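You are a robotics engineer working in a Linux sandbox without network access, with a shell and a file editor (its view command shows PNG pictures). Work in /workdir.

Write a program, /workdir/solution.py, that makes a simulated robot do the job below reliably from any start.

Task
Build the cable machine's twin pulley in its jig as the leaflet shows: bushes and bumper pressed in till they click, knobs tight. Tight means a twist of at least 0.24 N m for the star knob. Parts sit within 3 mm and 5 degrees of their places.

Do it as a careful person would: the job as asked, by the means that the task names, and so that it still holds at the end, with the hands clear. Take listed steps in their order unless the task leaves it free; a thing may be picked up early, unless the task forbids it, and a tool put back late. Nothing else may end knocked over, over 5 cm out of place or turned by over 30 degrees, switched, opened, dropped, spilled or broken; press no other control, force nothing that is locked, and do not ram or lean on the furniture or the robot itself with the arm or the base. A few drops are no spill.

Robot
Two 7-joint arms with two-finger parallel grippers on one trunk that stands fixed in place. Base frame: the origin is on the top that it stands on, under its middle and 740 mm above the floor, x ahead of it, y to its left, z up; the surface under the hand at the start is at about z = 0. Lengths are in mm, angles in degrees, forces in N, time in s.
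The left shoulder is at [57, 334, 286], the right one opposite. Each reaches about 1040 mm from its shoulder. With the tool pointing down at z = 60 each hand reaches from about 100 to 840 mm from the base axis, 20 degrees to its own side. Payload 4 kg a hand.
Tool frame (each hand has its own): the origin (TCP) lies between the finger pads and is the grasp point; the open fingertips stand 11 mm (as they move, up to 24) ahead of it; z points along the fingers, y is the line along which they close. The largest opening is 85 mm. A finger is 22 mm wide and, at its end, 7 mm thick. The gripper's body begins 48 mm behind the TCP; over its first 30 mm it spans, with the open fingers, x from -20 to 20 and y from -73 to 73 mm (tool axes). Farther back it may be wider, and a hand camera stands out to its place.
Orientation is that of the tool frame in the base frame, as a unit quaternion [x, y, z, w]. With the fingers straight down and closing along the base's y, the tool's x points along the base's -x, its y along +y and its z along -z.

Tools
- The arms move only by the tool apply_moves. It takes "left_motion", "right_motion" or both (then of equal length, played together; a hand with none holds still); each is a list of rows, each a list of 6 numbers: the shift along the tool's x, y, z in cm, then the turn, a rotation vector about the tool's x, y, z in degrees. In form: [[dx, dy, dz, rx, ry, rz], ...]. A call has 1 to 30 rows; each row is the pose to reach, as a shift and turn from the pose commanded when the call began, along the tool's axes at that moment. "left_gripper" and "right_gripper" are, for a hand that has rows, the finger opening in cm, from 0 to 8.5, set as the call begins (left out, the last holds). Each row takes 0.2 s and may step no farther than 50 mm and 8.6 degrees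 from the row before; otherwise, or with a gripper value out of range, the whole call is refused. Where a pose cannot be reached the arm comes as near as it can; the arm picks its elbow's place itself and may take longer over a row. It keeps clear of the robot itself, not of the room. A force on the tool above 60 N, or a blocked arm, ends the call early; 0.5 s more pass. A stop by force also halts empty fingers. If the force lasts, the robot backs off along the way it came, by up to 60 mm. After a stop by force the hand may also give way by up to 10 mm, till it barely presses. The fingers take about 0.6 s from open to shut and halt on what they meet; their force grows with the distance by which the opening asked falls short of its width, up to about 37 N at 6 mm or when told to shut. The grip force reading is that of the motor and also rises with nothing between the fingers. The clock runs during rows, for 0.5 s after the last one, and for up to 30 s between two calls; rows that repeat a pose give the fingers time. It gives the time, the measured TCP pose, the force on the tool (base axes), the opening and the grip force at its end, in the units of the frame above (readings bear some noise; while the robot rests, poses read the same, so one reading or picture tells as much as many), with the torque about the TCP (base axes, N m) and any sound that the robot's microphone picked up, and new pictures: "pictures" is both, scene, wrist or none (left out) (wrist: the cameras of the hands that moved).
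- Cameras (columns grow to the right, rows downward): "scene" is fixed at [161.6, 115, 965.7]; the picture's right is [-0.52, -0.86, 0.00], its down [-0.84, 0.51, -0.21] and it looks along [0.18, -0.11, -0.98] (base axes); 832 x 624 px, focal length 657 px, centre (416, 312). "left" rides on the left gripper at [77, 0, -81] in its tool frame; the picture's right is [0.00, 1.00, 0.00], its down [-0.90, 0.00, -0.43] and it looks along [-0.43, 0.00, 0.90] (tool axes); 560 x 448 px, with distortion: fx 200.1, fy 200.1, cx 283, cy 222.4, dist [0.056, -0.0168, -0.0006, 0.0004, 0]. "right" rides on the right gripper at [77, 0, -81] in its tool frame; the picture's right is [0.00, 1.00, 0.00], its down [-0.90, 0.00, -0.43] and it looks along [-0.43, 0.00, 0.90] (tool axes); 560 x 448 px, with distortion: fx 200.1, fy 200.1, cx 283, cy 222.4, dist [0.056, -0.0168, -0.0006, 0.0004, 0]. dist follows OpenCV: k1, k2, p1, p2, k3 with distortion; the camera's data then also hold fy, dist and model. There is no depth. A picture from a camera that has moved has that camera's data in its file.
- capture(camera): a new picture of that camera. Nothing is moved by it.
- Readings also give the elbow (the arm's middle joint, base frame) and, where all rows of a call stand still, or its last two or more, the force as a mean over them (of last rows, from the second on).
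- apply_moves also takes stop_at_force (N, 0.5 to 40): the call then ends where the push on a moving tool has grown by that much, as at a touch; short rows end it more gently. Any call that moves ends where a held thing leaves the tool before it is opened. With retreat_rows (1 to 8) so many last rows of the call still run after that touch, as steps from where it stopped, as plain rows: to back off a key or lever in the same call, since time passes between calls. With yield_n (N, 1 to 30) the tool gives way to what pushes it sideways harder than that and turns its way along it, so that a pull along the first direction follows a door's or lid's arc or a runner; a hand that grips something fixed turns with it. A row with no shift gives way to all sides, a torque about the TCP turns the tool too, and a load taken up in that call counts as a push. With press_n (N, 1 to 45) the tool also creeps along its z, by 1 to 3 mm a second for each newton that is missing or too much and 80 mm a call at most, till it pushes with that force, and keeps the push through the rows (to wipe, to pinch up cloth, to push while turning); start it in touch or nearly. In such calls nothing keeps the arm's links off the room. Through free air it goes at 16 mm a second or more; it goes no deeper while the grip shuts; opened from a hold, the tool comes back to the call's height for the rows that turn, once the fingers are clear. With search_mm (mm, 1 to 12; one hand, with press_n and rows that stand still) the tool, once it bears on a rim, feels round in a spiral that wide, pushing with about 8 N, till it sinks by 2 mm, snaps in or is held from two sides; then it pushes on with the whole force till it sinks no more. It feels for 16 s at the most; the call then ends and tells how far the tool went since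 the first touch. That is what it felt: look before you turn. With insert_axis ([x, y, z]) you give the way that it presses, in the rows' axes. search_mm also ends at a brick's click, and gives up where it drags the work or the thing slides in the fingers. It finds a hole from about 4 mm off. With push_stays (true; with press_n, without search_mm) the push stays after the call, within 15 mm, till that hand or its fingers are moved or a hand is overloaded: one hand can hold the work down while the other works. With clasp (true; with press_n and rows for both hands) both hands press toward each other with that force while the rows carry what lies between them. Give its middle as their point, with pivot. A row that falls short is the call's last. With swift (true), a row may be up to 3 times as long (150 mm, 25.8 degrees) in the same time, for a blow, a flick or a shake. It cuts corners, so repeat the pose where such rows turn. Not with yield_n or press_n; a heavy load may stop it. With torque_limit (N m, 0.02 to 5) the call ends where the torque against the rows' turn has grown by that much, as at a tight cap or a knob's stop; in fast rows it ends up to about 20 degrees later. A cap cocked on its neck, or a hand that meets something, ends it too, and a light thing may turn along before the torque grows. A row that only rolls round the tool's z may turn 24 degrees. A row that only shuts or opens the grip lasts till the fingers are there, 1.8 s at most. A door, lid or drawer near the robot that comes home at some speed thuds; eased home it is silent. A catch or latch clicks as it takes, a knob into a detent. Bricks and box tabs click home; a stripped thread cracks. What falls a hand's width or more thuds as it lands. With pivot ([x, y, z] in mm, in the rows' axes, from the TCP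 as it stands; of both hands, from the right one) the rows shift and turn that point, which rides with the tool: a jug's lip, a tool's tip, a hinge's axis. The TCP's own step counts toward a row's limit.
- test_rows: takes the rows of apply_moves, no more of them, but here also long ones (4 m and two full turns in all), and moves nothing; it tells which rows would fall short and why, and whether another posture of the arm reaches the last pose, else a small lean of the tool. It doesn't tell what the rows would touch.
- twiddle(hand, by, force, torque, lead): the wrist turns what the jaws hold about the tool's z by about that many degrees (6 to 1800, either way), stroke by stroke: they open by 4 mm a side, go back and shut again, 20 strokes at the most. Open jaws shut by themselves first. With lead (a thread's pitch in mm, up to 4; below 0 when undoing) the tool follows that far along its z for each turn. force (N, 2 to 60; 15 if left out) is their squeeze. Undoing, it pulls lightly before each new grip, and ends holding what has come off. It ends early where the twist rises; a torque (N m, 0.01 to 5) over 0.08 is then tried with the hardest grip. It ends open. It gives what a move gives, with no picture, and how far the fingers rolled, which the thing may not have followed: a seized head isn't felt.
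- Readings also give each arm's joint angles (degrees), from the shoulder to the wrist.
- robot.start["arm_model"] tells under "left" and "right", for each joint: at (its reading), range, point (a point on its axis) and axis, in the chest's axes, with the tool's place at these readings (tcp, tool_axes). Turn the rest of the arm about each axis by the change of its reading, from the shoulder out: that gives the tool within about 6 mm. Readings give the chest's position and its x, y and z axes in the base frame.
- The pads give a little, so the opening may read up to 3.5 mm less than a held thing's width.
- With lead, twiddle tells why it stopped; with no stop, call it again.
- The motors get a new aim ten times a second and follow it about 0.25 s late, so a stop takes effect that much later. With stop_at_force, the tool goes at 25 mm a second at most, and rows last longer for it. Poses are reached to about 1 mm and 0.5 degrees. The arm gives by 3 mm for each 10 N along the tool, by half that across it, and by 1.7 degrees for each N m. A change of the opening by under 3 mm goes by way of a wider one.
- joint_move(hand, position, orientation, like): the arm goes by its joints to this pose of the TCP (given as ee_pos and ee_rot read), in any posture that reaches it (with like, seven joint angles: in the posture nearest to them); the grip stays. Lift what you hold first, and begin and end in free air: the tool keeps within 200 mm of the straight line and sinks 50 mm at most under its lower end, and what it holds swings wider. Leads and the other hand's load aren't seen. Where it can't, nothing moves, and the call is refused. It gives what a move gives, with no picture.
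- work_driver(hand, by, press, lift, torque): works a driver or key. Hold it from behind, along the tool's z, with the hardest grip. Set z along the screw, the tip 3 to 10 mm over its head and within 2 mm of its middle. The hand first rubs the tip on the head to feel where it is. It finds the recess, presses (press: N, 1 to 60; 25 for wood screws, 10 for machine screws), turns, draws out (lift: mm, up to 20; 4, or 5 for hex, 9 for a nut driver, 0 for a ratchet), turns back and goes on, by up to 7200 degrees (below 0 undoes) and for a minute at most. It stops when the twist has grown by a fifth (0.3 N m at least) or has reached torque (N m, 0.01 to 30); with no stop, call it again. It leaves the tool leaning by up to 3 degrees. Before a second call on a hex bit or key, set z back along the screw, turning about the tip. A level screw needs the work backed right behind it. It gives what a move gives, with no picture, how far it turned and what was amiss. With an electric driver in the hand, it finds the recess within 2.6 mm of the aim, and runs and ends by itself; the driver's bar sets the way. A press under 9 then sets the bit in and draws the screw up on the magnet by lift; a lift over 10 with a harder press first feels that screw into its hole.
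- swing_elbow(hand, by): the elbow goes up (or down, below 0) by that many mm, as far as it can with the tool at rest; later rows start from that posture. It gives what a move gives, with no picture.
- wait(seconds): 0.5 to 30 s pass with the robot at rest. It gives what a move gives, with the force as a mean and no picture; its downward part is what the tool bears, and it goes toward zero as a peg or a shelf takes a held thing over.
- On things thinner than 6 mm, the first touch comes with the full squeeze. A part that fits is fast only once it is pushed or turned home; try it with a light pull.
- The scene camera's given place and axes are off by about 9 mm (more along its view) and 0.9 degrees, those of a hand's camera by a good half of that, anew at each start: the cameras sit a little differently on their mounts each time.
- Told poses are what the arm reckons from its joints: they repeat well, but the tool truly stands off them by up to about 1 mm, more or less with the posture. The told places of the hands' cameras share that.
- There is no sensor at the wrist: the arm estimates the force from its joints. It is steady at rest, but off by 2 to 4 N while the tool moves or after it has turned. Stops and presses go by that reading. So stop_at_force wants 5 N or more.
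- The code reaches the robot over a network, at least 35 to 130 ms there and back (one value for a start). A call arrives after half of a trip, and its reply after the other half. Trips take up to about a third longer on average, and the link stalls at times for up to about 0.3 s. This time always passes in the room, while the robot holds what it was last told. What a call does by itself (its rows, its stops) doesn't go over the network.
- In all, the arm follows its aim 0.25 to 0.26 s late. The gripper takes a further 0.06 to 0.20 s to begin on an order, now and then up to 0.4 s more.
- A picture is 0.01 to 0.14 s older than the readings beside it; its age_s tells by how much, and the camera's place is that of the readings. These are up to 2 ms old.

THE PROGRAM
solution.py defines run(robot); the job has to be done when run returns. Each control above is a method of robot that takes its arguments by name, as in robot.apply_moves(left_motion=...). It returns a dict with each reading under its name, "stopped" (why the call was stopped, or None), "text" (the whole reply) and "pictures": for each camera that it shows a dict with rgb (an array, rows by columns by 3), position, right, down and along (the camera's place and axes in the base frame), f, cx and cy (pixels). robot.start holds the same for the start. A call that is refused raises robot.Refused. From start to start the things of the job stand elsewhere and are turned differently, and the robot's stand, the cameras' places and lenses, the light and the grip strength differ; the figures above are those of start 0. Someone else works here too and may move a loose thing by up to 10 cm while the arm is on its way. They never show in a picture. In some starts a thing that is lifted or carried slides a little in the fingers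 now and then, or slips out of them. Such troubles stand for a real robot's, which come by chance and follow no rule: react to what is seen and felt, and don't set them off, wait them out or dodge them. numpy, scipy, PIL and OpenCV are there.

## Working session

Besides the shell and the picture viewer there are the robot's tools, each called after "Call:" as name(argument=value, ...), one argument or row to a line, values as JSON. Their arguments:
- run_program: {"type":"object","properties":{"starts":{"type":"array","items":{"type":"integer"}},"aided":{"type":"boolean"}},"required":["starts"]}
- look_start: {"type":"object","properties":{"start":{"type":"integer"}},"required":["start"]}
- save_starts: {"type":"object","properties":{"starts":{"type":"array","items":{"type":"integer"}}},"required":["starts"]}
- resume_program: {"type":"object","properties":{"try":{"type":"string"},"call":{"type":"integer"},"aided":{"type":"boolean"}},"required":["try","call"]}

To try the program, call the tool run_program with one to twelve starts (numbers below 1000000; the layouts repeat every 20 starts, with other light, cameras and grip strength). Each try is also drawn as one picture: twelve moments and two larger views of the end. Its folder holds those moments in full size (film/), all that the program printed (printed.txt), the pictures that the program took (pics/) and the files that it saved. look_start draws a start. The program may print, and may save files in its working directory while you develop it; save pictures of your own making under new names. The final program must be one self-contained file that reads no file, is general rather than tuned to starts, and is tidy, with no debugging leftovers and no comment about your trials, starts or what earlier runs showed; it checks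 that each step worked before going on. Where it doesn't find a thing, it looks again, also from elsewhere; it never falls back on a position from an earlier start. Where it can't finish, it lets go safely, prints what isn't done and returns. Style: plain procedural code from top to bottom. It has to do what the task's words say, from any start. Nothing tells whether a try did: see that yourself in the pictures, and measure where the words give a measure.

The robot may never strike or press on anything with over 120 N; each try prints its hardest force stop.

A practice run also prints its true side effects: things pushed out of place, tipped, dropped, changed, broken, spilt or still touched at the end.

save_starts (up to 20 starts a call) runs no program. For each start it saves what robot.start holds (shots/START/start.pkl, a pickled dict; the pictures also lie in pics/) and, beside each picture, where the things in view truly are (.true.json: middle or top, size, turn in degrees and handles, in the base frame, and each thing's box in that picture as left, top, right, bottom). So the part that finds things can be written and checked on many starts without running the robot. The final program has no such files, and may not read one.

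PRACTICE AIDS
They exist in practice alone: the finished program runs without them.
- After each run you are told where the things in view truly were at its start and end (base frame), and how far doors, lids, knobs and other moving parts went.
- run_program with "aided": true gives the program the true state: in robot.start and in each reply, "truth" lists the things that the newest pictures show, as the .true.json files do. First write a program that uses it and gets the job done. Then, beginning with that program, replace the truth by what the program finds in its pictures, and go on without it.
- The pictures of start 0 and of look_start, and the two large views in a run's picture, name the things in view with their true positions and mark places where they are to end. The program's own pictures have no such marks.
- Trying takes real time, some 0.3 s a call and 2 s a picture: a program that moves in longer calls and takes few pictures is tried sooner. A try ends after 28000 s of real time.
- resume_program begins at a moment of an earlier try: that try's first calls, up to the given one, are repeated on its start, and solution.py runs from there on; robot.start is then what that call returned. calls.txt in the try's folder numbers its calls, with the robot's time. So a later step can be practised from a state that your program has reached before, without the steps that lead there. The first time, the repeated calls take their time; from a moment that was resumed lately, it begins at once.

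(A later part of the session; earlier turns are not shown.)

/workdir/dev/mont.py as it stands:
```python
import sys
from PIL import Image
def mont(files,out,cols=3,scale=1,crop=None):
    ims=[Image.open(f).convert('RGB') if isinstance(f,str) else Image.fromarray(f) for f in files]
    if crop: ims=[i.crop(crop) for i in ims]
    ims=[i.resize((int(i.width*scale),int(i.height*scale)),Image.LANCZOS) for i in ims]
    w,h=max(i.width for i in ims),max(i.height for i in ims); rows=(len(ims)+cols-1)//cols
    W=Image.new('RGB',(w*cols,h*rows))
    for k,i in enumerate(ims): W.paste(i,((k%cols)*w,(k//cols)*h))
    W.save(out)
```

```bash
cd /workdir && cat src/f_room.py src/g_survey.py src/h_handle.py
```

```text
# ---------------------------------------------------------------- what stands in the way

BENCH = grid((350, 0), (420, 640), 2.0)
LEVELS = np.array([0, 6, 11, 19, 29, 40, 51, 60, 72, 90, 110, 135, 160, 200, 240, 270])


def odd_pixels(view):
    """Where the picture shows anything but bare bench."""
    image = cv2.GaussianBlur(view["image"], (0, 0), 1.0)
    level = image.mean(-1) + 0.15
    colour = np.abs(image - image.mean(-1, keepdims=True)).sum(-1) / level
    slope = np.hypot(cv2.Sobel(level, -1, 1, 0), cv2.Sobel(level, -1, 0, 1)) / 8 / level
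    odd = ((colour > 0.13) | (slope > 0.03) | (level < 0.55)).astype(np.uint8)
    return cv2.morphologyEx(odd, cv2.MORPH_CLOSE, cv2.getStructuringElement(cv2.MORPH_ELLIPSE, (9, 9)))


def map_bench(views, parts):
    """Notes the heights of the leaflets, which lean back, and of all other things that are not the job's."""
    odd, warmth, count = 0, 0.0, 0
    for view in views:
        pixels = project(view, at_height(BENCH, 2.0)).astype(np.float32)
        colours, clear = sample(view, pixels)
        odd = odd + cv2.remap(odd_pixels(view), pixels, None, cv2.INTER_NEAREST) * clear
        warmth = warmth + np.clip((colours[..., 0] - colours[..., 2]) / (colours.mean(-1) + 0.05), 0, 0.12) * clear
        count = count + clear
    known = on_jig(BENCH, 7) | on_cover(BENCH, 12)
    for part in parts:
        known |= np.linalg.norm(BENCH - part["place"], axis=-1) < PARTS[part["kind"]]["width"] / 2 + 11
    clutter = ndimage.binary_fill_holes((odd >= 0.8 * count) & ~known) & ~known
    state["clutter"] = ndimage.binary_opening(clutter, np.ones((3, 3)))
    paper = (ndimage.uniform_filter(warmth / np.maximum(count, 1), 3) > 0.06) & ~known & (BENCH[..., 0] > state["frame"][0])
    labels, _ = ndimage.label(ndimage.binary_opening(ndimage.binary_closing(paper, np.ones((3, 3))), np.ones((11, 11))))
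    sizes = np.bincount(labels.ravel())
    depth = 2.0 * np.cumsum(np.maximum.accumulate((labels > 0) & (sizes[labels] > 2500), axis=0), axis=0)
    state["leaflets"] = np.minimum(depth * np.tan(np.radians(70)), 268)


def free_room(without=None):
    """For each of the levels, how far each point of the bench is from anything that reaches higher."""
    heights = np.maximum(state["leaflets"], 50.0 * (state["clutter"] & (state["leaflets"] == 0)))
    along, across = np.abs(np.moveaxis(plate_coordinates(state["frame"], BENCH), -1, 0))
    heights[on_jig(BENCH)] = 10
    heights[(along < 100) & (across < 8)] = 71
    if "wheel" in state["fitted"]:
        heights[np.hypot(along - 46, across) < 29] = 50
    if "cover" in state["fitted"]:
        heights[(along < PLATE[0] / 2) & (across < PLATE[1] / 2)] = 71
    along, across = np.abs(np.moveaxis(plate_coordinates(state["supports"], BENCH), -1, 0))
    heights[(np.abs(along - 66) < 6) & (across < 33)] = 17
    if without != "cover" and "cover" not in state["fitted"]:
        heights[on_cover(BENCH)] = 17
    from_mast = np.linalg.norm(BENCH, axis=-1)
    heights[from_mast < 50] = 89
    heights[(BENCH[..., 0] < 77) & (np.abs(BENCH[..., 1]) < 26)] = 115
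    heights[from_mast < 28] = 1000
    for part in state["loose"]:
        if part is not without:
            size = PARTS[part["kind"]]
            heights[np.linalg.norm(BENCH - part["place"], axis=-1) < size["width"] / 2 + 1] = size["height"]
    return np.array([2.0 * cv2.distanceTransform((heights <= level).astype(np.uint8), cv2.DIST_L2, 5) - 1
                     for level in LEVELS])


def gripper_points(opening):
    """Points on the underside of the fingers, the palm, the wrist and the camera, in the tool's frame."""
    half, tip = opening / 2, tip_reach(opening)
    outline = [(half, tip), (half + 4, tip), (half + 7, tip), (half + 10, tip - 15), (half + 14, tip - 32),
               (half + 22, tip - 38), (half + 30, tip - 50), (half + 31, tip - 60), (0, -48), (half / 2, -48)]
    points = [[x, side * y, z] for y, z in outline for x in (-11, -4, 4, 11) for side in (-1, 1)]
    points += [[x, y, -48] for x in (-20, 20) for y in np.linspace(-1, 1, 9) * (half + 30)]
    points += [[48 * np.cos(angle), 48 * np.sin(angle), z] for angle in np.arange(16) * np.pi / 8 for z in (-78, -150, -230)]
    points += [[x, y, z] for x, z in ((58, -70), (80, -76), (102, -88), (90, -125)) for y in (-24, 0, 24)]
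    return np.array(points, float)


def room_at(room, points):
    cells = np.round((points[..., :2] - BENCH[0, 0]) / 2).astype(int).clip(0, np.array(BENCH.shape[:2]) - 1)
    level = np.searchsorted(LEVELS, points[..., 2] - 2, side="right").clip(1) - 1
    return np.where(points[..., 2] < 0, -1, room[level, cells[..., 0], cells[..., 1]])


def clearance(room, poses, opening):
    """The least distance between the gripper and anything on the bench, over these poses."""
    points = gripper_points(opening)
    return min(room_at(room, place[:3] + points @ tool_axes(*place[3:]).T).min() for place in np.array(poses, float))


def route(hand, goal, room, opening, *beyond):
    """A path in free air from where the hand is to a pose, from which the poses beyond are in reach; or None."""
    start, goal, paths = pose(hand), np.array(goal, float), []
    for z in (max(start[2], goal[2]), 310.0):
        first, last = raised(start, z), raised(goal, z)
        ways = [[], [np.r_[first[:3], last[3:]]], [np.r_[last[:3], first[3:]]]]
        for hub in ([state["frame"][0] - 40, (start[1] + goal[1]) / 2], [340, SIDE[hand] * 120], [340, goal[1]]):
            ways.append([np.r_[hub, z, first[3:]], np.r_[hub, z, last[3:]]])
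        for way in ways:
            path = [first, *way, last, goal]
            path = [step for before, step in zip([start, *path], path) if np.abs(step - before).max() > 1] or [goal]
            if clearance(room, in_steps(first, [*way, last], 15.0, 6.0), opening) > 12:
                paths.append(path)
    return next((path for path in paths[:1] + paths[1::3] if reachable(hand, *path, *beyond)), None)


# ---------------------------------------------------------------- looking over the bench

def use(hand):
    """Parks the other arm and brings this one over the jig, in its working posture."""
    side, (x, y, _) = SIDE[hand], state["frame"]
    if state["working"] != hand:
        park(OTHER[hand])
        take_posture(hand, np.array([330, side * 60, 330, side * 90, 0]), [-2, 20, -65, 90, 19, 82, 26])
        state["working"] = hand
    elif pose(hand)[2] < 190:
        move(hand, raised(pose(hand), 190))


def stand_ready():
    """Both hands high over the bench, each on its own side."""
    for hand in sorted(SIDE, key=lambda name: name != state["working"]):
        take_posture(hand, np.array([360, SIDE[hand] * 220, 365, SIDE[hand] * 45, 0]), [-40, 14, -75, 93, 15, 86, 95])
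    state["working"] = None


def find_jig():
    """Finds the frame and the cover from high up."""
    views = []
    for x, y, pitch in ((340, 170, 15), (300, 300, 25), (440, 170, 0)):
        move_both({hand: np.array([x, SIDE[hand] * y, 365, SIDE[hand] * 35, pitch]) for hand in SIDE})
        for hand in SIDE:
            views.append(look(hand))
            state["offset"][hand] += views[-1]["tool_place"] - tool(hand)[0]
        state["frame"], state["cover"] = spot_plate(views, "frame", 10), spot_plate(views, "cover", 15)
        if state["frame"] is not None and state["cover"] is not None:
            return
    raise RuntimeError("the frame or the cover is not to be seen")


def bench_views():
    """Eight pictures that between them show the bench from several sides."""
    x, y, _ = state["frame"]
    views = []
    for ahead, aside, pitch in ((260, 140, 28), (x + 30, 140, 0), (x + 30, 330, 0), (260, 330, 28)):
        move_both({hand: np.array([ahead, y + SIDE[hand] * aside, 220, SIDE[hand] * 35, pitch]) for hand in SIDE})
        views += [look(hand) for hand in SIDE]
    return views


def take_stock(views):
    """Notes where the wanted parts stand, and what else is on the bench."""
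    state["loose"] = find_parts(views, grid((300, state["frame"][1]), (330, 460), 1.5))
    map_bench(views, state["loose"])


def survey():
    stand_ready()
    take_stock(bench_views())


def calibrate_cameras(views):
    """Each hand looks at the frame and the cover from three sides."""
    for hand, side in SIDE.items():
        use(hand)
        x, y, _ = state["frame"]
        close = []
        for goal in ([x + 30, y, 140, side * 10, 0], [x - 50, y, 140, side * 180, 0], [x, y + side * 20, 130, side * 90, 0]):
            move(hand, goal, rest=2)
            close.append(look(hand))
        if not calibrate(hand, [view for view in views if view["hand"] == hand] + close):
            raise RuntimeError(f"the {hand} camera's pictures don't fit the frame and the cover")
        heading = wrap(state["frame"][2] - 90, 180) + 90
        exact = fit_plate(close[-1], "frame", np.r_[state["frame"][:2], heading], PLATE_HEIGHTS["frame"], (2, 2))
        state["frame"][2] = heading
        state["frame_for"][hand] = state["frame"].copy() if exact is None else exact
        state["supports"] = state["cover"].copy()
        log('calib', hand, state["mount"][hand], state["frame"], exact, state["cover"], state["offset"][hand])


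# ---------------------------------------------------------------- picking up and putting down
# What a hand holds is noted with "foot", the middle of the thing's underside in the tool's frame.

def from_shoulder(hand, point):
    return np.linalg.norm(np.asarray(point)[:2] - SHOULDER[hand][:2])


def hands_for(*points):
    """The hands that may reach these points with the fingers straight down, the better one first."""
    def strain(hand):
        return max(abs(from_shoulder(hand, point) - 460) for point in points)
    return sorted((hand for hand in SIDE if all(235 < from_shoulder(hand, point) < 720 for point in points)),
                  key=lambda hand: strain(hand) - 60 * (hand == state["working"]))


def yaws_at(hand, point):
    """The yaws at which the wrist is well within its range there."""
    return azimuth(hand, point) + SIDE[hand] * np.arange(30.0, 295.0, 8.0)


def working_yaw(hand, plate):
    """The yaw at which the fingers close across a plate."""
    return SIDE[hand] * 90 + wrap(plate[2] - 90, 180)


def grasp_pose(part, yaw, pitch):
    """Where the tool is when it holds a standing part; leaning fingers hold it near their lower corner."""
    size = PARTS[part["kind"]]
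    aside = -6.0 * np.clip(pitch / 20, -1, 1)
    height = max(size["grip"], 2 + (11 - abs(aside)) * abs(np.sin(np.radians(pitch))))
    return np.r_[np.r_[part["place"], height] - tool_axes(yaw, pitch) @ [aside, 0, tip_reach(size["width"])], yaw, pitch]


def in_sight(room, tool_pose, point):
    """Whether nothing stands between the camera and this point."""
    eye = tool_pose[:3] + tool_axes(*tool_pose[3:]) @ CAMERA_MOUNT
    return room_at(room, point + np.linspace(0.02, 1, 40)[:, None] * (eye - point) + 2 * UP).min() > 6


def plan_grasp(part, target):
    """A hand, a grasp, an opening and a path to it: straight down if that can be, else leaning."""
    size, room = PARTS[part["kind"]], free_room(part)
    nearest = sorted(SIDE, key=lambda hand: from_shoulder(hand, part["place"]))
    trials = [(hand, [0]) for hand in hands_for(part["place"], target) or hands_for(part["place"])]
    trials += [(hand, pitches) for hand in nearest for pitches in ([15, -15, 28, -25], [42, 55])]
    for hand, pitches in trials:
        options = []
        for pitch in pitches:
            for yaw in yaws_at(hand, part["place"]):
                goal = grasp_pose(part, yaw, pitch)
                wrist = goal[:3] - 280 * tool_axes(yaw, pitch)[:, 2]
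                for opening in (size["width"] + 16, size["width"] + 8):
                    gap = clearance(room, [goal], opening)
                    if gap > 2 and 235 < from_shoulder(hand, wrist) < 720:
                        seen = in_sight(room, goal + [0, 0, 70, 0, 0], np.r_[part["place"], size["height"]])
                        merit = min(gap, 14) + opening / 3 + 20 * seen - abs(yaw - SIDE[hand] * 90) / 30 - abs(pitch) / 8
                        options.append((merit + bool(pitch) * min(from_shoulder(hand, wrist), 340) / 12, goal, opening))
        tried = []
        for _, goal, opening in sorted(options, key=lambda option: -option[0]):
            if len(tried) < 5 and all(np.abs(goal - other)[3:].max() > 12 for other in tried):
                tried.append(goal)
                use(hand)
                path = route(hand, raised(goal, 150), room, opening, goal)
                if path:
                    return hand, goal, opening, path
    return None


def close_on(hand, width):
    """Shuts the fingers; true if they then hold something of about this width."""
    move(hand, pose(hand), opening=0, rest=1)
    return width - 5 < reading(hand, "opening") < width + 3


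def let_go(hand, opening, z=150.0):
    move(hand, pose(hand), opening=opening, rest=1)
    move(hand, raised(pose(hand), max(z, pose(hand)[2])))
    state["held"] = None


def holding(hand):
    return reading(hand, "opening") > PARTS.get(state["held"]["kind"], COVER)["width"] - 5


def look_for(view, part):
    """Corrects a part's place from a close look; where it has gone from there, looks for it round about."""
    place, score = pinpoint([view], part["kind"], part["place"])
    log('look', part["kind"], part["place"], place, score)
    if score > 0.26:
        part["place"] = place
        return True
    patch = grid(part["place"], 150, 1.0)
    others = [other["place"] for other in state["loose"] if other is not part]
    spots = [place for _, place in peaks(likeness([view], part["kind"], patch), patch, 0.4)
             if not on_jig(place) and not on_cover(place, -6) and all(np.linalg.norm(place - other) > 10 for other in others)]
    log('moved', spots)
    if spots:
        part["place"] = spots[0]
    else:
        state["loose"] = [other for other in state["loose"] if other is not part]
    return False


def pick_up(part, target):
    """Grasps and lifts a standing part; true if it is then in the hand."""
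    size, plan = PARTS[part["kind"]], plan_grasp(part, target)
    if plan is None and "cover" not in state["fitted"] and on_cover(part["place"], 15):
        shift_cover(-np.sign(plate_coordinates(state["cover"], part["place"])[0]))
        plan = plan_grasp(part, target)
    if plan is None:
        raise RuntimeError(f"no way to reach the {part['kind']}")
    hand, goal, opening, path = plan
    log('plan', hand, goal, opening, len(path))
    move(hand, *path, goal + [0, 0, 70, 0, 0], opening=opening, rest=2)
    if not look_for(look(hand), part):
        return False
    goal = grasp_pose(part, *goal[3:])
    above = goal + [0, 0, size["height"] - size["grip"] + 8, 0, 0]
    move(hand, above, rest=1)
    settle(hand, above)
    if move(hand, goal, step=5, stop_at_force=8)["stopped"] or not close_on(hand, size["width"]):
        log('grasp failed', state["reply"]["text"][:300])
        let_go(hand, opening)
        return False
    view = look(hand)
    place, axes = tool(hand)
    foot = axes.T @ (np.r_[part["place"], 0] - place) * [1, 0, 1]
    state["held"] = {"kind": part["kind"], "hand": hand, "foot": foot, "pitch": goal[4], "view": view}
    log('closed', reading(hand, "opening"), pose(hand), foot, pinpoint([view], part["kind"], part["place"]), truth(part["kind"], place))
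    state["loose"] = [other for other in state["loose"] if other is not part]
    move(hand, raised(pose(hand), goal[2] + 90), step=25)
    return still_held()


def still_held():
    if state["held"] and not holding(state["held"]["hand"]):
        log('LOST', state["held"]["kind"], pose(state["held"]["hand"]), state["reply"]["text"][:200])
        state["held"] = None
    return state["held"] is not None


def holding_at(point, z, yaw):
    """The pose at which the held thing stands upright with its foot at this point and height."""
    held = state["held"]
    return np.r_[np.r_[point[:2], z] - tool_axes(yaw, held["pitch"]) @ held["foot"], yaw, held["pitch"]]


def put_down():
    """Stands the held part on a free spot within easy reach."""
    held, room = state["held"], free_room()
    hand, opening = held["hand"], PARTS[held["kind"]]["width"] + 12
    spots = BENCH[::8, ::8].reshape(-1, 2)
    merit = np.minimum(room[0, ::8, ::8].ravel(), 70) - np.linalg.norm(spots - pose(hand)[:2], axis=1) / 12
    easy = (np.abs(np.linalg.norm(spots - SHOULDER[hand][:2], axis=1) - 400) < 110) & (spots[:, 0] > 170)
    easy &= (spots[:, 0] < state["frame"][0] + 40) & (np.abs(spots[:, 1] - state["frame"][1]) < 330)
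    for spot in spots[np.argsort(-(merit - 1000 * ~easy))[:40:3]]:
        goals = [holding_at(spot, 0, yaw) for yaw in yaws_at(hand, spot)[::3]]
        goals = [goal for goal in goals if clearance(room, [goal], opening) > 6]
        for goal in sorted(goals, key=lambda goal: abs(goal[3] - pose(hand)[3]))[:3]:
            path = route(hand, goal + [0, 0, 90, 0, 0], room, opening, goal)
            if path:
                move(hand, *path, goal + [0, 0, 12, 0, 0], step=30)
                if still_held():
                    settle(hand, goal + [0, 0, 12, 0, 0])
                    move(hand, goal - [0, 0, 1, 0, 0], step=3, stop_at_force=5)
                    state["loose"].append({"kind": held["kind"], "place": spot})
                    let_go(hand, opening)
                return
    raise RuntimeError(f"no free spot for the {held['kind']}")


def fetch(kind, target):
    """Ends with such a part upright in a hand that points straight down and reaches the target."""
    for _ in range(10):
        parts = [part for part in state["loose"] if part["kind"] == kind]
        if not parts:
            survey()
            parts = [part for part in state["loose"] if part["kind"] == kind]
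            if not parts:
                raise RuntimeError(f"no {kind} is to be seen")
        part = min(parts, key=lambda part: np.linalg.norm(part["place"] - target))
        if pick_up(part, target):
            if state["held"]["pitch"] == 0 and state["held"]["hand"] in hands_for(target):
                return
            put_down()
    raise RuntimeError(f"the {kind} can't be picked up")


def fetch_cover():
    """Grasps the cover across its middle and lifts it."""
    for _ in range(4):
        hand, room = hands_for(state["cover"], state["frame"])[0], free_room("cover")
        use(hand)
        yaw, opening = working_yaw(hand, state["cover"]), COVER["width"] + 8
        underside = PLATE_HEIGHTS["cover"][0]
        z = underside + COVER["grip"] + tip_reach(COVER["width"])
        path = route(hand, np.r_[state["cover"][:2], 130, yaw, 0], room, opening)
        move(hand, *path, opening=opening, rest=2)
        cover = fit_plate(look(hand), "cover", state["cover"], PLATE_HEIGHTS["cover"], (12, 6, 3, 2))
        log('cover', state["cover"], cover)
        if cover is None:
            survey()
            continue
        state["cover"] = cover
        goal = np.r_[cover[:2], z, working_yaw(hand, cover), 0]
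        log('clearance', clearance(room, [goal], opening))
        move(hand, goal + [0, 0, 18, 0, 0], rest=1)
        settle(hand, goal + [0, 0, 18, 0, 0])
        if move(hand, goal, step=5, stop_at_force=8)["stopped"] or not close_on(hand, COVER["width"]):
            let_go(hand, opening)
            continue
        view = look(hand)
        place, axes = tool(hand)
        foot = axes.T @ (np.r_[cover[:2], underside] - place) * [1, 0, 1]
        state["held"] = {"kind": "cover", "hand": hand, "foot": foot, "pitch": 0, "view": view}
        log('closed', reading(hand, "opening"), pose(hand), foot, fit_plate(view, "cover", cover, PLATE_HEIGHTS["cover"], (3, 2)))
        move(hand, raised(pose(hand), z + 80), step=20)
        if still_held():
            return
    raise RuntimeError("the cover can't be picked up")


def shift_cover(way):
    """Moves the cover along its supports, to bare what lies under one of its ends."""
    fetch_cover()
    hand, middle = state["held"]["hand"], on_plate(state["supports"], 30 * way)
    goal = holding_at(middle, PLATE_HEIGHTS["cover"][0], working_yaw(hand, state["supports"]))
    move(hand, raised(goal, pose(hand)[2]), goal + [0, 0, 20, 0, 0], step=20, rest=1)
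    if still_held():
        settle(hand, goal + [0, 0, 20, 0, 0])
        move(hand, goal - [0, 0, 1, 0, 0], step=3, stop_at_force=5)
        state["cover"] = np.r_[middle, state["supports"][2]]
        let_go(hand, COVER["width"] + 8)
```

```bash
cd /workdir && cat src/i_fit.py dev/rec.py dev/exp.py dev/off.py dev/calls.py
```

```text
# ---------------------------------------------------------------- fitting the parts

def foot_height():
    place, axes = tool(state["held"]["hand"])
    return (place + axes @ state["held"]["foot"])[2]


def top_face(view, slide):
    """The edges on the held thing's top, supposing that it has slid so far down in the fingers."""
    held = state["held"]
    size = PARTS.get(held["kind"], COVER)
    disc = grid((0, 0), size["width"] / 2 + 2, 0.5)
    points = view["tool_place"] + (at_height(disc, slide - size["height"]) + held["foot"]) @ view["tool_axes"].T
    edges = edge_directions(sample(view, project(view, points))[0], 0.5)
    edges = edges[np.linalg.norm(disc, axis=-1) < (7 if held["kind"] == "cover" else size["width"] / 2 + 0.5)].ravel()
    return edges / np.linalg.norm(edges)


def allow_for_slide():
    """Compares the held thing with the picture taken as it was grasped."""
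    held = state["held"]
    view, before, slides = look(held["hand"]), top_face(held["view"], 0), np.arange(-5, 16, 0.5)
    match = np.array([before @ top_face(view, slide) for slide in slides])
    log('  slide', slides[match.argmax()], match.max(), match[np.abs(slides) <= 1].max(), pose(held["hand"]), held["foot"], truth(held["kind"], pose(held["hand"])))
    if match.max() > max(match[np.abs(slides) <= 1].max() + 0.08, 0.35):
        held.update(foot=held["foot"] + [0, 0, slides[match.argmax()]], view=view)


def thread_on(aim):
    """Lowers the held thing onto its post, feeling for the hole where it meets something; true once it is down."""
    hand, kind = state["held"]["hand"], state["held"]["kind"]
    release = PARTS.get(kind, COVER)["release"]
    far_enough = 42 if kind == "bush" else release + 1.5
    for searching in (False, True, False, True, False):
        if searching:
            reply = call("apply_moves", **{f"{hand}_motion": [[0] * 6] * 2}, press_n=8, search_mm=4)
            aim = np.r_[pose(hand)[:2], aim[2:]]
        else:
            reply = move(hand, raised(aim, pose(hand)[2] + release - 1.5 - foot_height()), step=3.5, stop_at_force=6)
        log('  search' if searching else '  lower', round(foot_height(), 1), (reply["stopped"] or "")[28:70], pose(hand) - aim, reading(hand, "opening"))
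        if not still_held():
            return False
        if foot_height() > far_enough:
            allow_for_slide()
        if foot_height() < far_enough or "snap" in reply["text"]:
            return True
    return False


def press_on(hand, kind, post, force):
    """Presses with the fingertips on a part's top, astride its post; gives how far above its seat it then is."""
    size = PARTS.get(kind, COVER)
    opening = size["bore"] + 2.5
    seated = np.r_[post, size["seat"] + size["height"] + tip_reach(opening), working_yaw(hand, state["frame_for"][hand]), 0]
    above = raised(seated, max(max(POSTS.values()), size["release"] + size["height"] + 8) + 4 + tip_reach(opening))
    move(hand, raised(pose(hand), above[2]))
    move(hand, above, opening=opening, rest=2)
    settle(hand, above)
    reply = move(hand, seated - [0, 0, 3 + force / 3, 0, 0], step=3, stop_at_force=force)
    excess = pose(hand)[2] - seated[2]
    log('  press', round(excess, 1), "snap" in reply["text"], (reply["stopped"] or "")[28:70], reading(hand, "ft_force"))
    move(hand, raised(pose(hand), above[2]))
    return excess


def centre_wheel(hand, post):
    """Grips a wheel on its axle from two directions, so that its bore lines up with the bush."""
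    size = PARTS["wheel"]
    z, opening = size["seat"] + 10 + tip_reach(size["width"]), size["width"] + 14
    for turn in (-40, 40):
        goal = np.r_[post, z, working_yaw(hand, state["frame_for"][hand]) + turn, 0]
        move(hand, raised(goal, z + 45), opening=opening, rest=2)
        settle(hand, raised(goal, z + 45))
        if not move(hand, goal, step=5, stop_at_force=8)["stopped"]:
            close_on(hand, size["width"])
        let_go(hand, opening, z + 45)


def twists(hand, start):
    """Turns clockwise past two lobes of a knob, in small steps, and reads the twist after each."""
    found = []
    for turn in range(6, 78, 6):
        move(hand, start - [0, 0, 0, turn, 0])
        found.append(reading(hand, "ft_torque")[2])
    return np.sort(found)


def tighten(hand, post):
    """Screws a knob down, then turns on with the hardest grip until the fingers slip; true if it then holds the twist."""
    size = PARTS["knob"]
    opening, z = size["width"] + 16, size["seat"] + 6 + tip_reach(size["width"])
    last = np.r_[post, z, azimuth(hand, post) + SIDE[hand] * 160 - 35, 0]
    first = last + [0, 0, 0, 145, 0]
    move(hand, pose(hand), opening=opening, rest=1)
    move(hand, np.r_[post, z + size["release"] - size["seat"] - 1, pose(hand)[3], 0], rest=1)
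    if not close_on(hand, size["width"]):
        return False
    for _ in range(3):
        for _ in range(4):
            reply = call("twiddle", hand=hand, by=1080, force=15, torque=KNOB_TORQUE, lead=KNOB_PITCH)
            log('  twiddle', round(pose(hand)[2] - z, 1), reply.get("fingers rolled"), reply["stopped"])
            if reply["stopped"]:
                break
        move(hand, pose(hand), opening=opening, rest=1)
        move(hand, last + [0, 0, 0, 10, 0])
        idle = twists(hand, last).mean()
        move(hand, first)
        settle(hand, first)
        if not close_on(hand, size["width"]):
            break
        move(hand, last, turn=4)
        found = twists(hand, last)
        twist = found[-4:].mean() - idle
        log('  twist', twist, idle, (100 * (found - idle)).round(), reading(hand, "opening"))
        move(hand, pose(hand), opening=opening, rest=1)
        if twist >= KNOB_TIGHT:
            return True
        move(hand, first)
    raise RuntimeError("the knob doesn't get tight")


def fit(kind, along):
    """Puts the held thing on its post; false if it has to be fetched anew."""
    size, hand = PARTS.get(kind, COVER), state["held"]["hand"]
    frame = state["frame_for"][hand]
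    post, yaw = on_plate(frame, along), working_yaw(hand, frame)
    top = max(POSTS.values()) if kind == "cover" else POSTS[along]
    path = route(hand, holding_at(post, 92, yaw), free_room(), size["width"], holding_at(post, size["release"], yaw))
    if path is None:
        put_down()
        return False
    move(hand, *path, step=35, rest=1)
    if not still_held():
        return False
    allow_for_slide()
    aim = holding_at(post, top + 8, yaw)
    move(hand, aim, step=10, rest=1)
    settle(hand, aim)
    down = still_held() and thread_on(aim)
    if still_held() and not down:
        move(hand, raised(pose(hand), aim[2] + 20), step=8)
        if still_held():
            put_down()
            return False
    if kind == "knob":
        down = tighten(hand, post)
        state["working"] = None
    let_go(hand, size["width"] + (16 if kind == "knob" else 9), pose(hand)[2] + size["height"] - size["grip"] + 14)
    if kind in ("bush", "bumper") or not down and kind != "knob":
        excess = press_on(hand, kind, post, 38 if kind in ("bush", "bumper") else 8)
        if kind == "bush" and excess > 2.5:
            centre_wheel(hand, post)
            excess = press_on(hand, kind, post, 38)
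        if excess > 2.5:
            raise RuntimeError(f"the {kind} is stuck on its post")
        down = excess > -2.5
    move(hand, raised(pose(hand), 150))
    look(hand)
    log('after', down, truth(kind, post))
    return down


def run(robot):
    state.update(robot=robot, reply=robot.start, working=None, held=None, loose=[], fitted=[], bleed={}, frame_for={},
                 offset={hand: np.zeros(3) for hand in SIDE}, mount={hand: np.zeros(6) for hand in SIDE},
                 wanted=[kind for kind, _ in STEPS])
    try:
        stand_ready()
        find_jig()
        views = bench_views()
        calibrate_cameras(views)
        take_stock(views)
        log('stock', [(p["kind"], p["place"].round().tolist(), round(p["score"], 2)) for p in state["loose"]])
        for kind, along in STEPS:
            log('====', kind, along, state["reply"]["time_s"])
            for _ in range(4):
                if kind == "cover":
                    fetch_cover()
                else:
                    fetch(kind, on_plate(state["frame"], along))
                if fit(kind, along):
                    break
            else:
                raise RuntimeError(f"the {kind} won't go on")
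            state["wanted"].remove(kind)
            state["fitted"].append(kind)
    except RuntimeError as trouble:
        print(f"Stopped: {trouble}. Not done: {', '.join(state['wanted'])}.")

# ---- development wrapper
import pickle as _pk, traceback as _tb
_LOG = []
_TRUTH = []
_NAME = {'short spacer':'short spacer','wheel':'pulley wheel','bush':'brass bush','guard':'cable guard','long spacer':'long spacer','knob':'star knob','bumper':'rubber bumper','cover':'cover plate'}
def log(*a):
    open('log.txt', 'a').write('[%d] ' % (len(_LOG) - 1) + ' '.join(str(round(x, 2) if isinstance(x, float) else x) for x in a).replace('\n', ' | ') + '\n')
def truth(kind, near):
    T = [t for t in _TRUTH if t['name'] == _NAME[kind]]
    if not T: return None
    t = min(T, key=lambda t: np.hypot(t['centre'][0] - near[0], t['centre'][1] - near[1]))
    return t['centre'], t['foot_top_z'], t['tilt'], t['yaw']
class _Rec:
    def __init__(s, r): s.r = r; s.start = r.start; s.Refused = r.Refused
    def __getattr__(s, n):
        f = getattr(s.r, n)
        def g(**k):
            r = f(**k)
            if r.get('pictures') and 'truth' in r: _TRUTH[:] = r['truth']
            _LOG.append((n, k, {a: b for a, b in r.items() if a != 'pictures'}, {c: {a: b for a, b in p.items() if a != 'rgb'} for c, p in r.get('pictures', {}).items()}))
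            if 'heard' in r.get('text', '') : log('   HEARD', r['text'][r['text'].index('heard'):][:60].split('\n')[0])
            if 'out of reach' in r.get('text', '') and n != 'test_rows': log('   OUT OF REACH', n, r['text'][:200])
            if r.get('stopped') and n == 'apply_moves' and 'stop_at_force' not in k and 'press_n' not in k: log('   STOPPED', r['stopped'])
            return r
        return g
_run = run
def run(robot):
    np.set_printoptions(suppress=True, linewidth=200, precision=1)
    _LOG.append(('start', {}, {a: b for a, b in robot.start.items() if a != 'pictures'}, {}))
    try: _run(_Rec(robot))
    except Exception: print(_tb.format_exc())
    finally:
        _pk.dump(_LOG, open('log.pkl', 'wb'))
        _pk.dump({k: v for k, v in state.items() if k not in ('robot', 'reply', 'held')}, open('state.pkl', 'wb'))

# ---- experiment: drops
import os as _os
def which_start(robot):
    for n in range(20):
        s = _pk.load(open('/workdir/shots/%d/start.pkl' % n, 'rb'))
        if np.allclose(s['left_ee_pos'], robot.start['left_ee_pos'], atol=0.5) and np.allclose(s['right_ee_pos'], robot.start['right_ee_pos'], atol=0.5): return n
def drops(robot, forced):
    state.update(robot=robot, reply=robot.start, working=None, held=None, loose=[], fitted=[], bleed={}, frame_for={},
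                 offset={hand: np.zeros(3) for hand in SIDE}, mount={hand: np.zeros(6) for hand in SIDE}, wanted=[kind for kind, _ in STEPS])
    stand_ready(); find_jig(); views = bench_views(); calibrate_cameras(views); take_stock(views)
    rng = np.random.default_rng(int(abs(robot.start['left_ee_pos'][0]) * 10))
    for part in sorted(state["loose"], key=lambda p: p["place"][1]):
        if not hands_for(part["place"]) or np.linalg.norm(part["place"]) < 160: continue
        try:
            if not pick_up(part, part["place"]): continue
        except RuntimeError: continue
        hand, kind = state["held"]["hand"], part["kind"]; p = pose(hand)
        way = state["frame"][:2] * [0.6, 1] - p[:2]; way = way / np.linalg.norm(way)
        if forced:
            q = p + [0, 0, -35, 0, 0]; q[4] = rng.uniform(45, 70) if kind not in ('guard', 'long spacer') else 40
            if reachable(hand, p + [0, 0, 0, 0, q[4]], q) and clearance(free_room(), [q], 60) > 5: move(hand, p + [0, 0, 0, 0, q[4]], q)
            move(hand, pose(hand), opening=PARTS[kind]["width"] + 10, rest=3)
            move(hand, raised(pose(hand), 160), np.r_[p[:2], 160, p[3], 0])
        else:
            move(hand, p + np.r_[way * 36, 0, 0, 0], opening=PARTS[kind]["width"] + 4, step=rng.choice([4, 9, 18]), rest=2)
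        state["held"] = None
        look(hand)
        T = [t for t in _TRUTH if t['name'] == _NAME[kind]]
        log('DROP', kind, part["place"], pose(hand), truth(kind, part["place"]))
        t = truth(kind, part["place"])
        if t: state["loose"].append({"kind": kind, "place": np.array(t[0][:2])})
    hand = hands_for(state["cover"], state["frame"])[0]
    fetch_cover(); p = pose(hand)
    move(hand, p - [rng.uniform(0, 40), 0, 0, 0, 0], opening=57, step=9, rest=2); state["held"] = None
    move(hand, raised(pose(hand), 190)); look(hand); log('DROP', 'cover', p, truth('cover', p))
    stand_ready(); log('SURVEY'); bench_views()
    call('capture', camera='scene')
    for t in sorted([t for t in _TRUTH if t['name'] in _NAME.values() and t['tilt'] > 20], key=lambda t: t['centre'][1]):
        c = np.array(t['centre'][:2]); hs = hands_for(c)
        if not hs: continue
        hand = hs[0]; use(hand)
        for pitch in (0, -30):
            goal = np.r_[c, 100, rng.choice(yaws_at(hand, c)[6:-6]), pitch]
            path = route(hand, goal, free_room(), 45)
            if path: move(hand, *path, opening=45, rest=2); look(hand); log('CLOSE', t)
_full = _run
def _run(robot):
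    n = which_start(robot); log('START', n)
    if n in (1, 3, 4): return drops(robot, False)
    if n in (2, 5, 8, 13): return drops(robot, True)
    return _full(robot)
"""offline harness: loads src/*.py, gives views of a run"""
import glob, json, pickle, sys, os
import numpy as np
from PIL import Image
sys.path.insert(0,'/workdir/dev')
from mont import mont
np.set_printoptions(suppress=True,linewidth=200,precision=2)
for f in sorted(glob.glob('/workdir/src/*.py')): exec(compile(open(f).read(),f,'exec'))
def reset():
    state.update(bleed={},offset={h:np.zeros(3) for h in SIDE}, mount={h:np.zeros(6) for h in SIDE})
def load_run(d, keep=False):
    """returns views (with 'n' call number) and log"""
    if not keep: reset()
    log=pickle.load(open(d+'/log.pkl','rb'))
    files=sorted(f for f in glob.glob(d+'/pics/*.png') if not os.path.basename(f).startswith('000') and 'scene' not in f)
    files.sort(key=lambda f:(int(os.path.basename(f).split('_')[0]),f))
    views=[]; k=0
    for i,(n,kw,r,p) in enumerate(log):
        if 'left_ee_pos' in r: state['reply']=r
        for h in sorted(p):
            if h=='scene': continue
            pic=dict(p[h]); pic['rgb']=np.array(Image.open(files[k]).convert('RGB'))
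            v=as_view(h,pic); v['file']=files[k]; v['rgb']=pic['rgb']; v['i']=i; v['truth']=r.get('truth',[]); v['opening']=reading(h,'opening'); k+=1
            views.append(v)
    return views,log
def truth_of(views):
    T={}
    for v in views:
        for t in v['truth']: T[(t['name'],tuple(t['centre']))]=t
    return [T[k] for k in sorted(T)]
def u8(a,g=128): 
    a=np.clip(a*g,0,255).astype(np.uint8)
    return a if a.ndim==3 else np.dstack([a]*3)
RUNS=['runs/008_start18']+['runs/009_start%d'%i for i in (2,6,7,9,11,12,15)]
def log(*a): print(*a)
import pickle,sys,numpy as np,re
from scipy.spatial.transform import Rotation
L=pickle.load(open(sys.argv[1]+'/log.pkl','rb')); h=sys.argv[2]
for rng in sys.argv[3:]:
  a,b=map(int,rng.split('-'))
  for i in range(a,b+1):
    n,k,r,p=L[i]
    o={x.replace(h+'_',''):(len(y) if 'motion' in x else y) for x,y in k.items() if x not in('hand','position','orientation','like')}
    if h+'_ee_pos' not in r:
        print(i,n,o,r.get('text','')[:int(170)].replace('\n',' ') if n=='test_rows' else ''); continue
    A=Rotation.from_quat(r[h+'_ee_rot']).as_matrix()
    print(i,n[:7],' '.join(f'{x[:4]}={y}' for x,y in o.items()),r[h+'_ee_pos'],'yaw %.0f p %.0f'%(np.degrees(np.arctan2(-A[0,1],A[1,1])),np.degrees(np.arctan2(A[2,0],-A[2,2]))),'F',r[h+'_ft_force'],'T',r[h+'_ft_torque'][2],'w',r[h+'_opening'],(r.get('stopped') or '')[-60:] if n!='apply_moves' else (r.get('stopped') or '')[28:75],*re.findall('heard: .*',r['text']), np.round(r[h+'_joint angles']).astype(int).tolist() if 'J' in sys.argv[0]+str(__import__('os').environ.get('J','')) else '')
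```

View /workdir/start0/pics/000_scene.png

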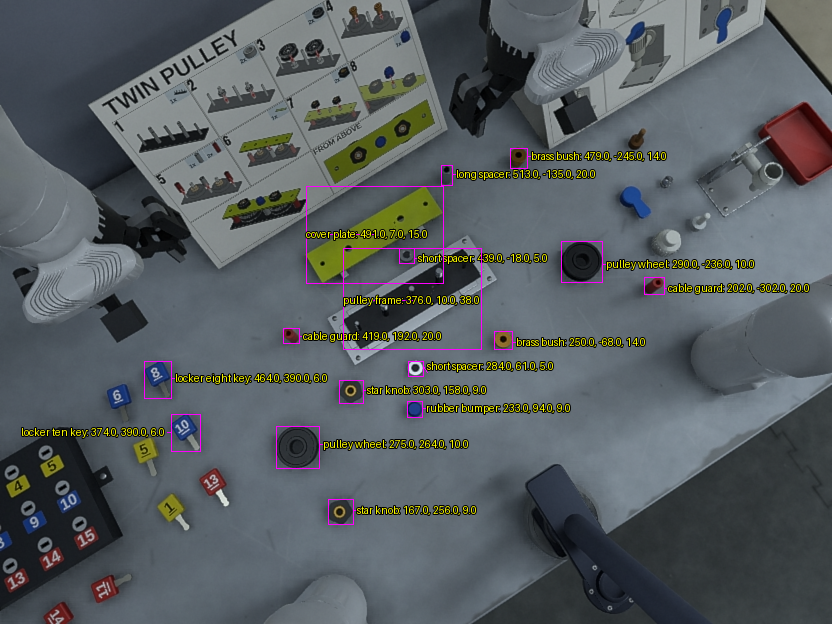

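```bash
cd /workdir && ls runs; ls v | head -80; ls dev; cat dev/exp_k.py; nproc; ls runs/016*
```

```text
002_start0
003_start0
004_start0
005_start0
006_start0
007_start12
007_start15
007_start18
007_start2
007_start6
007_start9
008_start18
009_start11
009_start12
009_start15
009_start2
009_start6
009_start7
009_start9
010_start1
010_start3
010_start4
010_start5
011_start1
012_start1
013_start1
014_start0
014_start10
014_start11
014_start12
014_start13
014_start14
014_start15
014_start16
014_start2
014_start6
014_start7
014_start8
015_start1
015_start13
015_start17
015_start18
015_start19
015_start2
015_start3
015_start4
015_start5
015_start7
015_start8
015_start9
016_start17
a.png
b.png
s0.png
s1.png
s2.png
s3.png
s4.png
base0.py
cal0.py
calls.py
collect.py
d0.npy
e1.py
e2.py
e3.py
exp.py
exp_k.py
ik.py
inhand.py
mont.py
mounts.pkl
near.py
off.py
rec.py
slides.py
solution_v1.py
vis0.py

import re as _re
def _run(robot):
    state.update(_pk.load(open('/workdir/runs/015_start17/state.pkl', 'rb'))); state.update(robot=robot, reply=robot.start, held=None)
    hand = 'right'; post = on_plate(state['frame_for'][hand], -46)
    def yaw():
        look(hand); t = truth('knob', post); return t[3], t[0], t[1]
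    def roll(*degs, **k):
        return call('apply_moves', right_motion=[[0, 0, 0, 0, 0, float(d)] for d in degs], **k)
    def heard(r): return ''.join(_re.findall('heard: (.*)', r['text']))
    z = 54 + 6 + tip_reach(32); first = np.r_[post, z, azimuth(hand, post) - 160 + 110, 0]
    log('start', yaw())
    move(hand, pose(hand), opening=48, rest=1); move(hand, first); settle(hand, first)
    log('free', [roll(4)['right_ft_torque'][2] for _ in range(30)])
    popped = False
    for F in (12, 16, 20, 24, 28, 34, 44):
        move(hand, first); settle(hand, first)
        roll(0, 0, right_gripper=(32 - 6 * F / 44) / 10 if F < 44 else 0)
        f0 = reading(hand, 'finger_force'); out = []
        for k in range(30):
            r = roll(4); out.append('%d%s' % (100 * r['right_ft_torque'][2], heard(r)))
            if heard(r): popped = heard(r).endswith('pop'); out[-1] += '(%.1f %.1f)' % tuple(r['right_ft_force'][:2])
        f1 = reading(hand, 'finger_force')
        r = roll(0, 0, right_gripper=4.8)
        if heard(r): popped = heard(r).endswith('pop')
        log('F', F, f0, f1, ' '.join(out), heard(r), yaw())
        if popped: break
    log('popped', popped)
    move(hand, first - [0, 0, 0, 120, 0]); settle(hand, first - [0, 0, 0, 120, 0])
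    roll(0, 0, right_gripper=0)
    r = call('apply_moves', right_motion=[[0, 0, -0.1 * k, 0, 0, 0] for k in range(1, 5)]); log('pull', r['right_ft_force'], heard(r), yaw())
    r = call('apply_moves', right_motion=[[0, 0, 0.1 * k, 0, 0, 0] for k in range(1, 5)]); log('back', r['right_ft_force'], heard(r))
    for k in range(12):
        r = roll(-4, -8); log('undo', r['right_ft_torque'][2], heard(r), yaw())
    roll(0, 0, right_gripper=4.8)
    log(call('twiddle', hand=hand, by=-200, force=15, lead=-1.5)['stopped'], heard(state['reply']), yaw())
    move(hand, pose(hand), opening=48, rest=1); move(hand, raised(pose(hand), 130)); move(hand, np.r_[post, 130, -90, 0], opening=0)
    r = move(hand, np.r_[on_plate(state['frame_for'][hand], -18), 100, -90, 0], rest=1)
    r = move(hand, raised(pose(hand), 62), step=3, stop_at_force=38); log('press cover', heard(r), pose(hand))
    move(hand, raised(pose(hand), 150)); look(hand)
    log([(t['name'], t['centre']) for t in _TRUTH if abs(t['centre'][0] - 376) < 8])
2
calls.txt
film
film.png
log.pkl
log.txt
pics
printed.txt
solution.py
state.pkl
```

```bash
cd /workdir && cut -c1-420 runs/016_start17/log.txt; grep -n "twiddle\|twist\|HEARD" runs/015_start17/log.txt runs/015_start7/log.txt | cut -c1-260
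```

```text
[1] start (134.0, [376.0, 14.0, 63.0], [54.0, 72.0])
[36] free [0.33, 0.31, 0.26, 0.29, 0.27, 0.28, 0.24, 0.13, 0.13, 0.16, 0.16, 0.09, 0.13, 0.16, 0.08, 0.28, 0.28, 0.13, 0.15, 0.07, 0.16, 0.27, 0.13, 0.03, 0.12, 0.14, 0.07, 0.02, 0.03, 0.06]
[44]    STOPPED stopped in row 1 (right hand): the held thing left the tool; the commanded pose is now the measured one
[63]    STOPPED stopped in row 1 (right hand): the held thing left the tool; the commanded pose is now the measured one
[73] F 12 8.6 7.4 42 46 45 43 34 33 36 25 22 15 14 25 24 31 35 31 21 22 21 24 11 19 11 25 26 21 21 9 10 -2  (134.0, [376.0, 14.0, 63.0], [54.0, 72.0])
[110] F 16 11.2 9.6 37 33 43 49 60 54 51 52 42 30 36 41 43 43 33 35 30 21 19 26 43 24 33 28 20 10 7 -7 3 26  (132.0, [376.0, 14.0, 63.0], [54.0, 72.0])
[147] F 20 12.8 12.3 28 35 43 57 31 49 43 41 36 28 21 42 37 37 49 38 25 14 7 1 17 26 31 32 28 27 23 22 21 35  (130.0, [376.0, 14.0, 63.0], [54.0, 72.0])
[184] F 24 20.2 16.4 45 39 49 62 51 47 45 48 45 48 39 50 53 52 40 44 46 35 37 17 6 34 28 35 30 28 24 16 4 -2  (127.0, [376.0, 14.0, 63.0], [54.0, 72.0])
[221] F 28 23.8 22.6 52 39 38 52 68 70 65 56 55 51 35 37 33 66 63 50 56 52 47 42 25 17 35 53 49 42 23 27 21 9  (120.0, [376.0, 14.0, 63.0], [54.0, 72.0])
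[258] F 34 25.6 25.2 53 42 35 28 30 63 61 63 57 48 34 24 27 9 49 57 36 41 38 28 25 20 10 36 49 44 19 28 19 17  (116.0, [376.0, 14.0, 63.0], [54.0, 72.0])
[286]    HEARD heard: pop
[293]    HEARD heard: snap
[295] F 44 44.2 43.2 87 93 90 53 65 46 36 83 100 105 103 110 111 92 84 65 62 46 38 27 40 74 86pop(0.0 1.9) 74 56 48 42 15 21 15snap(-1.4 1.0)  (90.0, [376.0, 14.0, 63.0], [54.0, 72.0])
[295] popped False
[300]    HEARD heard: pop
[302] pull [0.7, 1.1, -8.8]  (90.0, [376.0, 14.0, 63.0], [54.0, 72.0])
[303] back [-0.5, -0.7, 0.6] 
[305] undo -0.38  (98.0, [376.0, 14.0, 63.0], [54.0, 72.0])
[307] undo -0.28  (106.0, [376.0, 14.0, 63.0], [54.0, 72.0])
[308]    HEARD heard: pop
[309] undo -0.35 pop (114.0, [376.0, 14.0, 63.0], [54.0, 72.0])
[310]    HEARD heard: pop
[311] undo -0.21 pop (122.0, [376.0, 14.0, 63.0], [54.0, 72.0])
[313] undo -0.23  (130.0, [376.0, 14.0, 63.0], [54.0, 72.0])
[315] undo -0.13  (138.0, [376.0, 14.0, 63.0], [54.0, 72.0])
[317] undo 0.03  (146.0, [376.0, 14.0, 63.0], [54.0, 72.0])
[319] undo 0.07  (155.0, [376.0, 14.0, 63.0], [54.0, 72.0])
[321] undo 0.11  (163.0, [376.0, 14.0, 63.0], [54.0, 72.0])
[323] undo 0.22  (171.0, [376.0, 14.0, 63.0], [54.0, 72.0])
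[325] undo 0.14  (179.0, [376.0, 14.0, 63.0], [54.0, 72.0])
[327] undo 0.15  (-173.0, [376.0, 14.0, 63.0], [54.0, 72.0])
[330] None  (28.0, [376.0, 14.0, 64.0], [55.0, 73.0])
[335] press cover  [376.2  41.6  78.3 -90.   -0.2]
[337] [('short spacer', [376.0, 14.0, 15.0]), ('pulley wheel', [376.0, 106.0, 30.0]), ('cable guard', [375.0, 152.0, 30.0]), ('short spacer', [376.0, 106.0, 15.0]), ('pulley wheel', [376.0, 14.0, 30.0]), ('cable guard', [376.0, -30.0, 30.0]), ('long spacer', [376.0, 61.0, 30.0]), ('cover plate', [376.0, 61.0, 52.0]), ('brass bush', [376.0, 106.0, 35.0]), ('star knob', [376.0, 14.0, 64.0]), ('brass bush', [376.0, 14.0
runs/015_start17/log.txt:50:[258]    HEARD heard: snap
runs/015_start17/log.txt:59:[291]    HEARD heard: snap
runs/015_start17/log.txt:98:[418]   twiddle 6.5 970.0 None
runs/015_start17/log.txt:99:[419]   twiddle 4.7 720.0 None
runs/015_start17/log.txt:100:[420]   twiddle 3.1 476.0 the twist at the wrist rose to the torque asked for
runs/015_start17/log.txt:101:[439]    HEARD heard: pop
runs/015_start17/log.txt:102:[452]    HEARD heard: snap
runs/015_start17/log.txt:103:[452]   twist 0.62 0.07 [-3.  4. 24. 32. 35. 36. 37. 43. 44. 50. 70. 83.] 32.5
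runs/015_start17/log.txt:104:[453]    HEARD heard: pop
runs/015_start17/log.txt:112:[482]   twiddle 9.2 11.0 it has come off its thread and is still held
runs/015_start17/log.txt:113:[502]    HEARD heard: snap
runs/015_start17/log.txt:114:[504]    HEARD heard: pop
runs/015_start17/log.txt:115:[512]    HEARD heard: snap
runs/015_start17/log.txt:116:[513]    HEARD heard: pop
runs/015_start17/log.txt:117:[515]   twist 0.07 -0.07 [-8. -5. -5. -4. -4. -2.  1.  3.  4.  4.  8. 10.] 31.9
runs/015_start17/log.txt:118:[518]   twiddle -0.1 1.0 it has come off its thread and is still held
runs/015_start17/log.txt:119:[547]    HEARD heard: snap
runs/015_start17/log.txt:120:[548]    HEARD heard: pop
runs/015_start17/log.txt:121:[551]   twist 0.11 -0.11 [-5. -3. -1.  1.  5.  5.  6.  7.  9.  9. 10. 16.] 31.3
runs/015_start17/log.txt:122:[552]    HEARD heard: snap
runs/015_start17/log.txt:123:[553]    HEARD heard: pop
runs/015_start17/log.txt:124:[554]    HEARD heard: snap
runs/015_start17/log.txt:125:[554]   twiddle -0.5 2.0 it has come off its thread and is still held
runs/015_start17/log.txt:126:[555]    HEARD heard: pop
runs/015_start17/log.txt:127:[583]    HEARD heard: snap
runs/015_start17/log.txt:128:[584]    HEARD heard: pop
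runs/015_start17/log.txt:129:[587]   twist 0.06 -0.11 [-6. -3. -3. -1.  0.  1.  1.  1.  2.  5.  6.  9.] 31.3
runs/015_start17/log.txt:130:[589]    HEARD heard: snap
runs/015_start7/log.txt:45:[231]    HEARD heard: snap
runs/015_start7/log.txt:54:[260]    HEARD heard: snap
runs/015_start7/log.txt:94:[402]   twiddle 4.9 1010.0 None
runs/015_start7/log.txt:95:[403]   twiddle 2.6 720.0 None
runs/015_start7/log.txt:96:[404]   twiddle 1.6 489.0 the twist at the wrist rose to the torque asked for
runs/015_start7/log.txt:97:[429]    HEARD heard: pop
runs/015_start7/log.txt:98:[430]    HEARD heard: snap
runs/015_start7/log.txt:99:[437]   twist 0.28 0.03 [-2.  4. 12. 14. 14. 20. 21. 21. 22. 22. 28. 40.] 32.3
runs/015_start7/log.txt:107:[468]   twiddle 6.4 890.0 None
runs/015_start7/log.txt:108:[469]   twiddle 3.9 710.0 None
runs/015_start7/log.txt:109:[470]   twiddle 1.1 607.0 the twist at the wrist rose to the torque asked for
runs/015_start7/log.txt:110:[503]   twist 0.34 0.14 [-8. -1.  3. 11. 12. 14. 15. 20. 24. 27. 38. 46.] 31.4
runs/015_start7/log.txt:118:[531]    HEARD heard: snap
```

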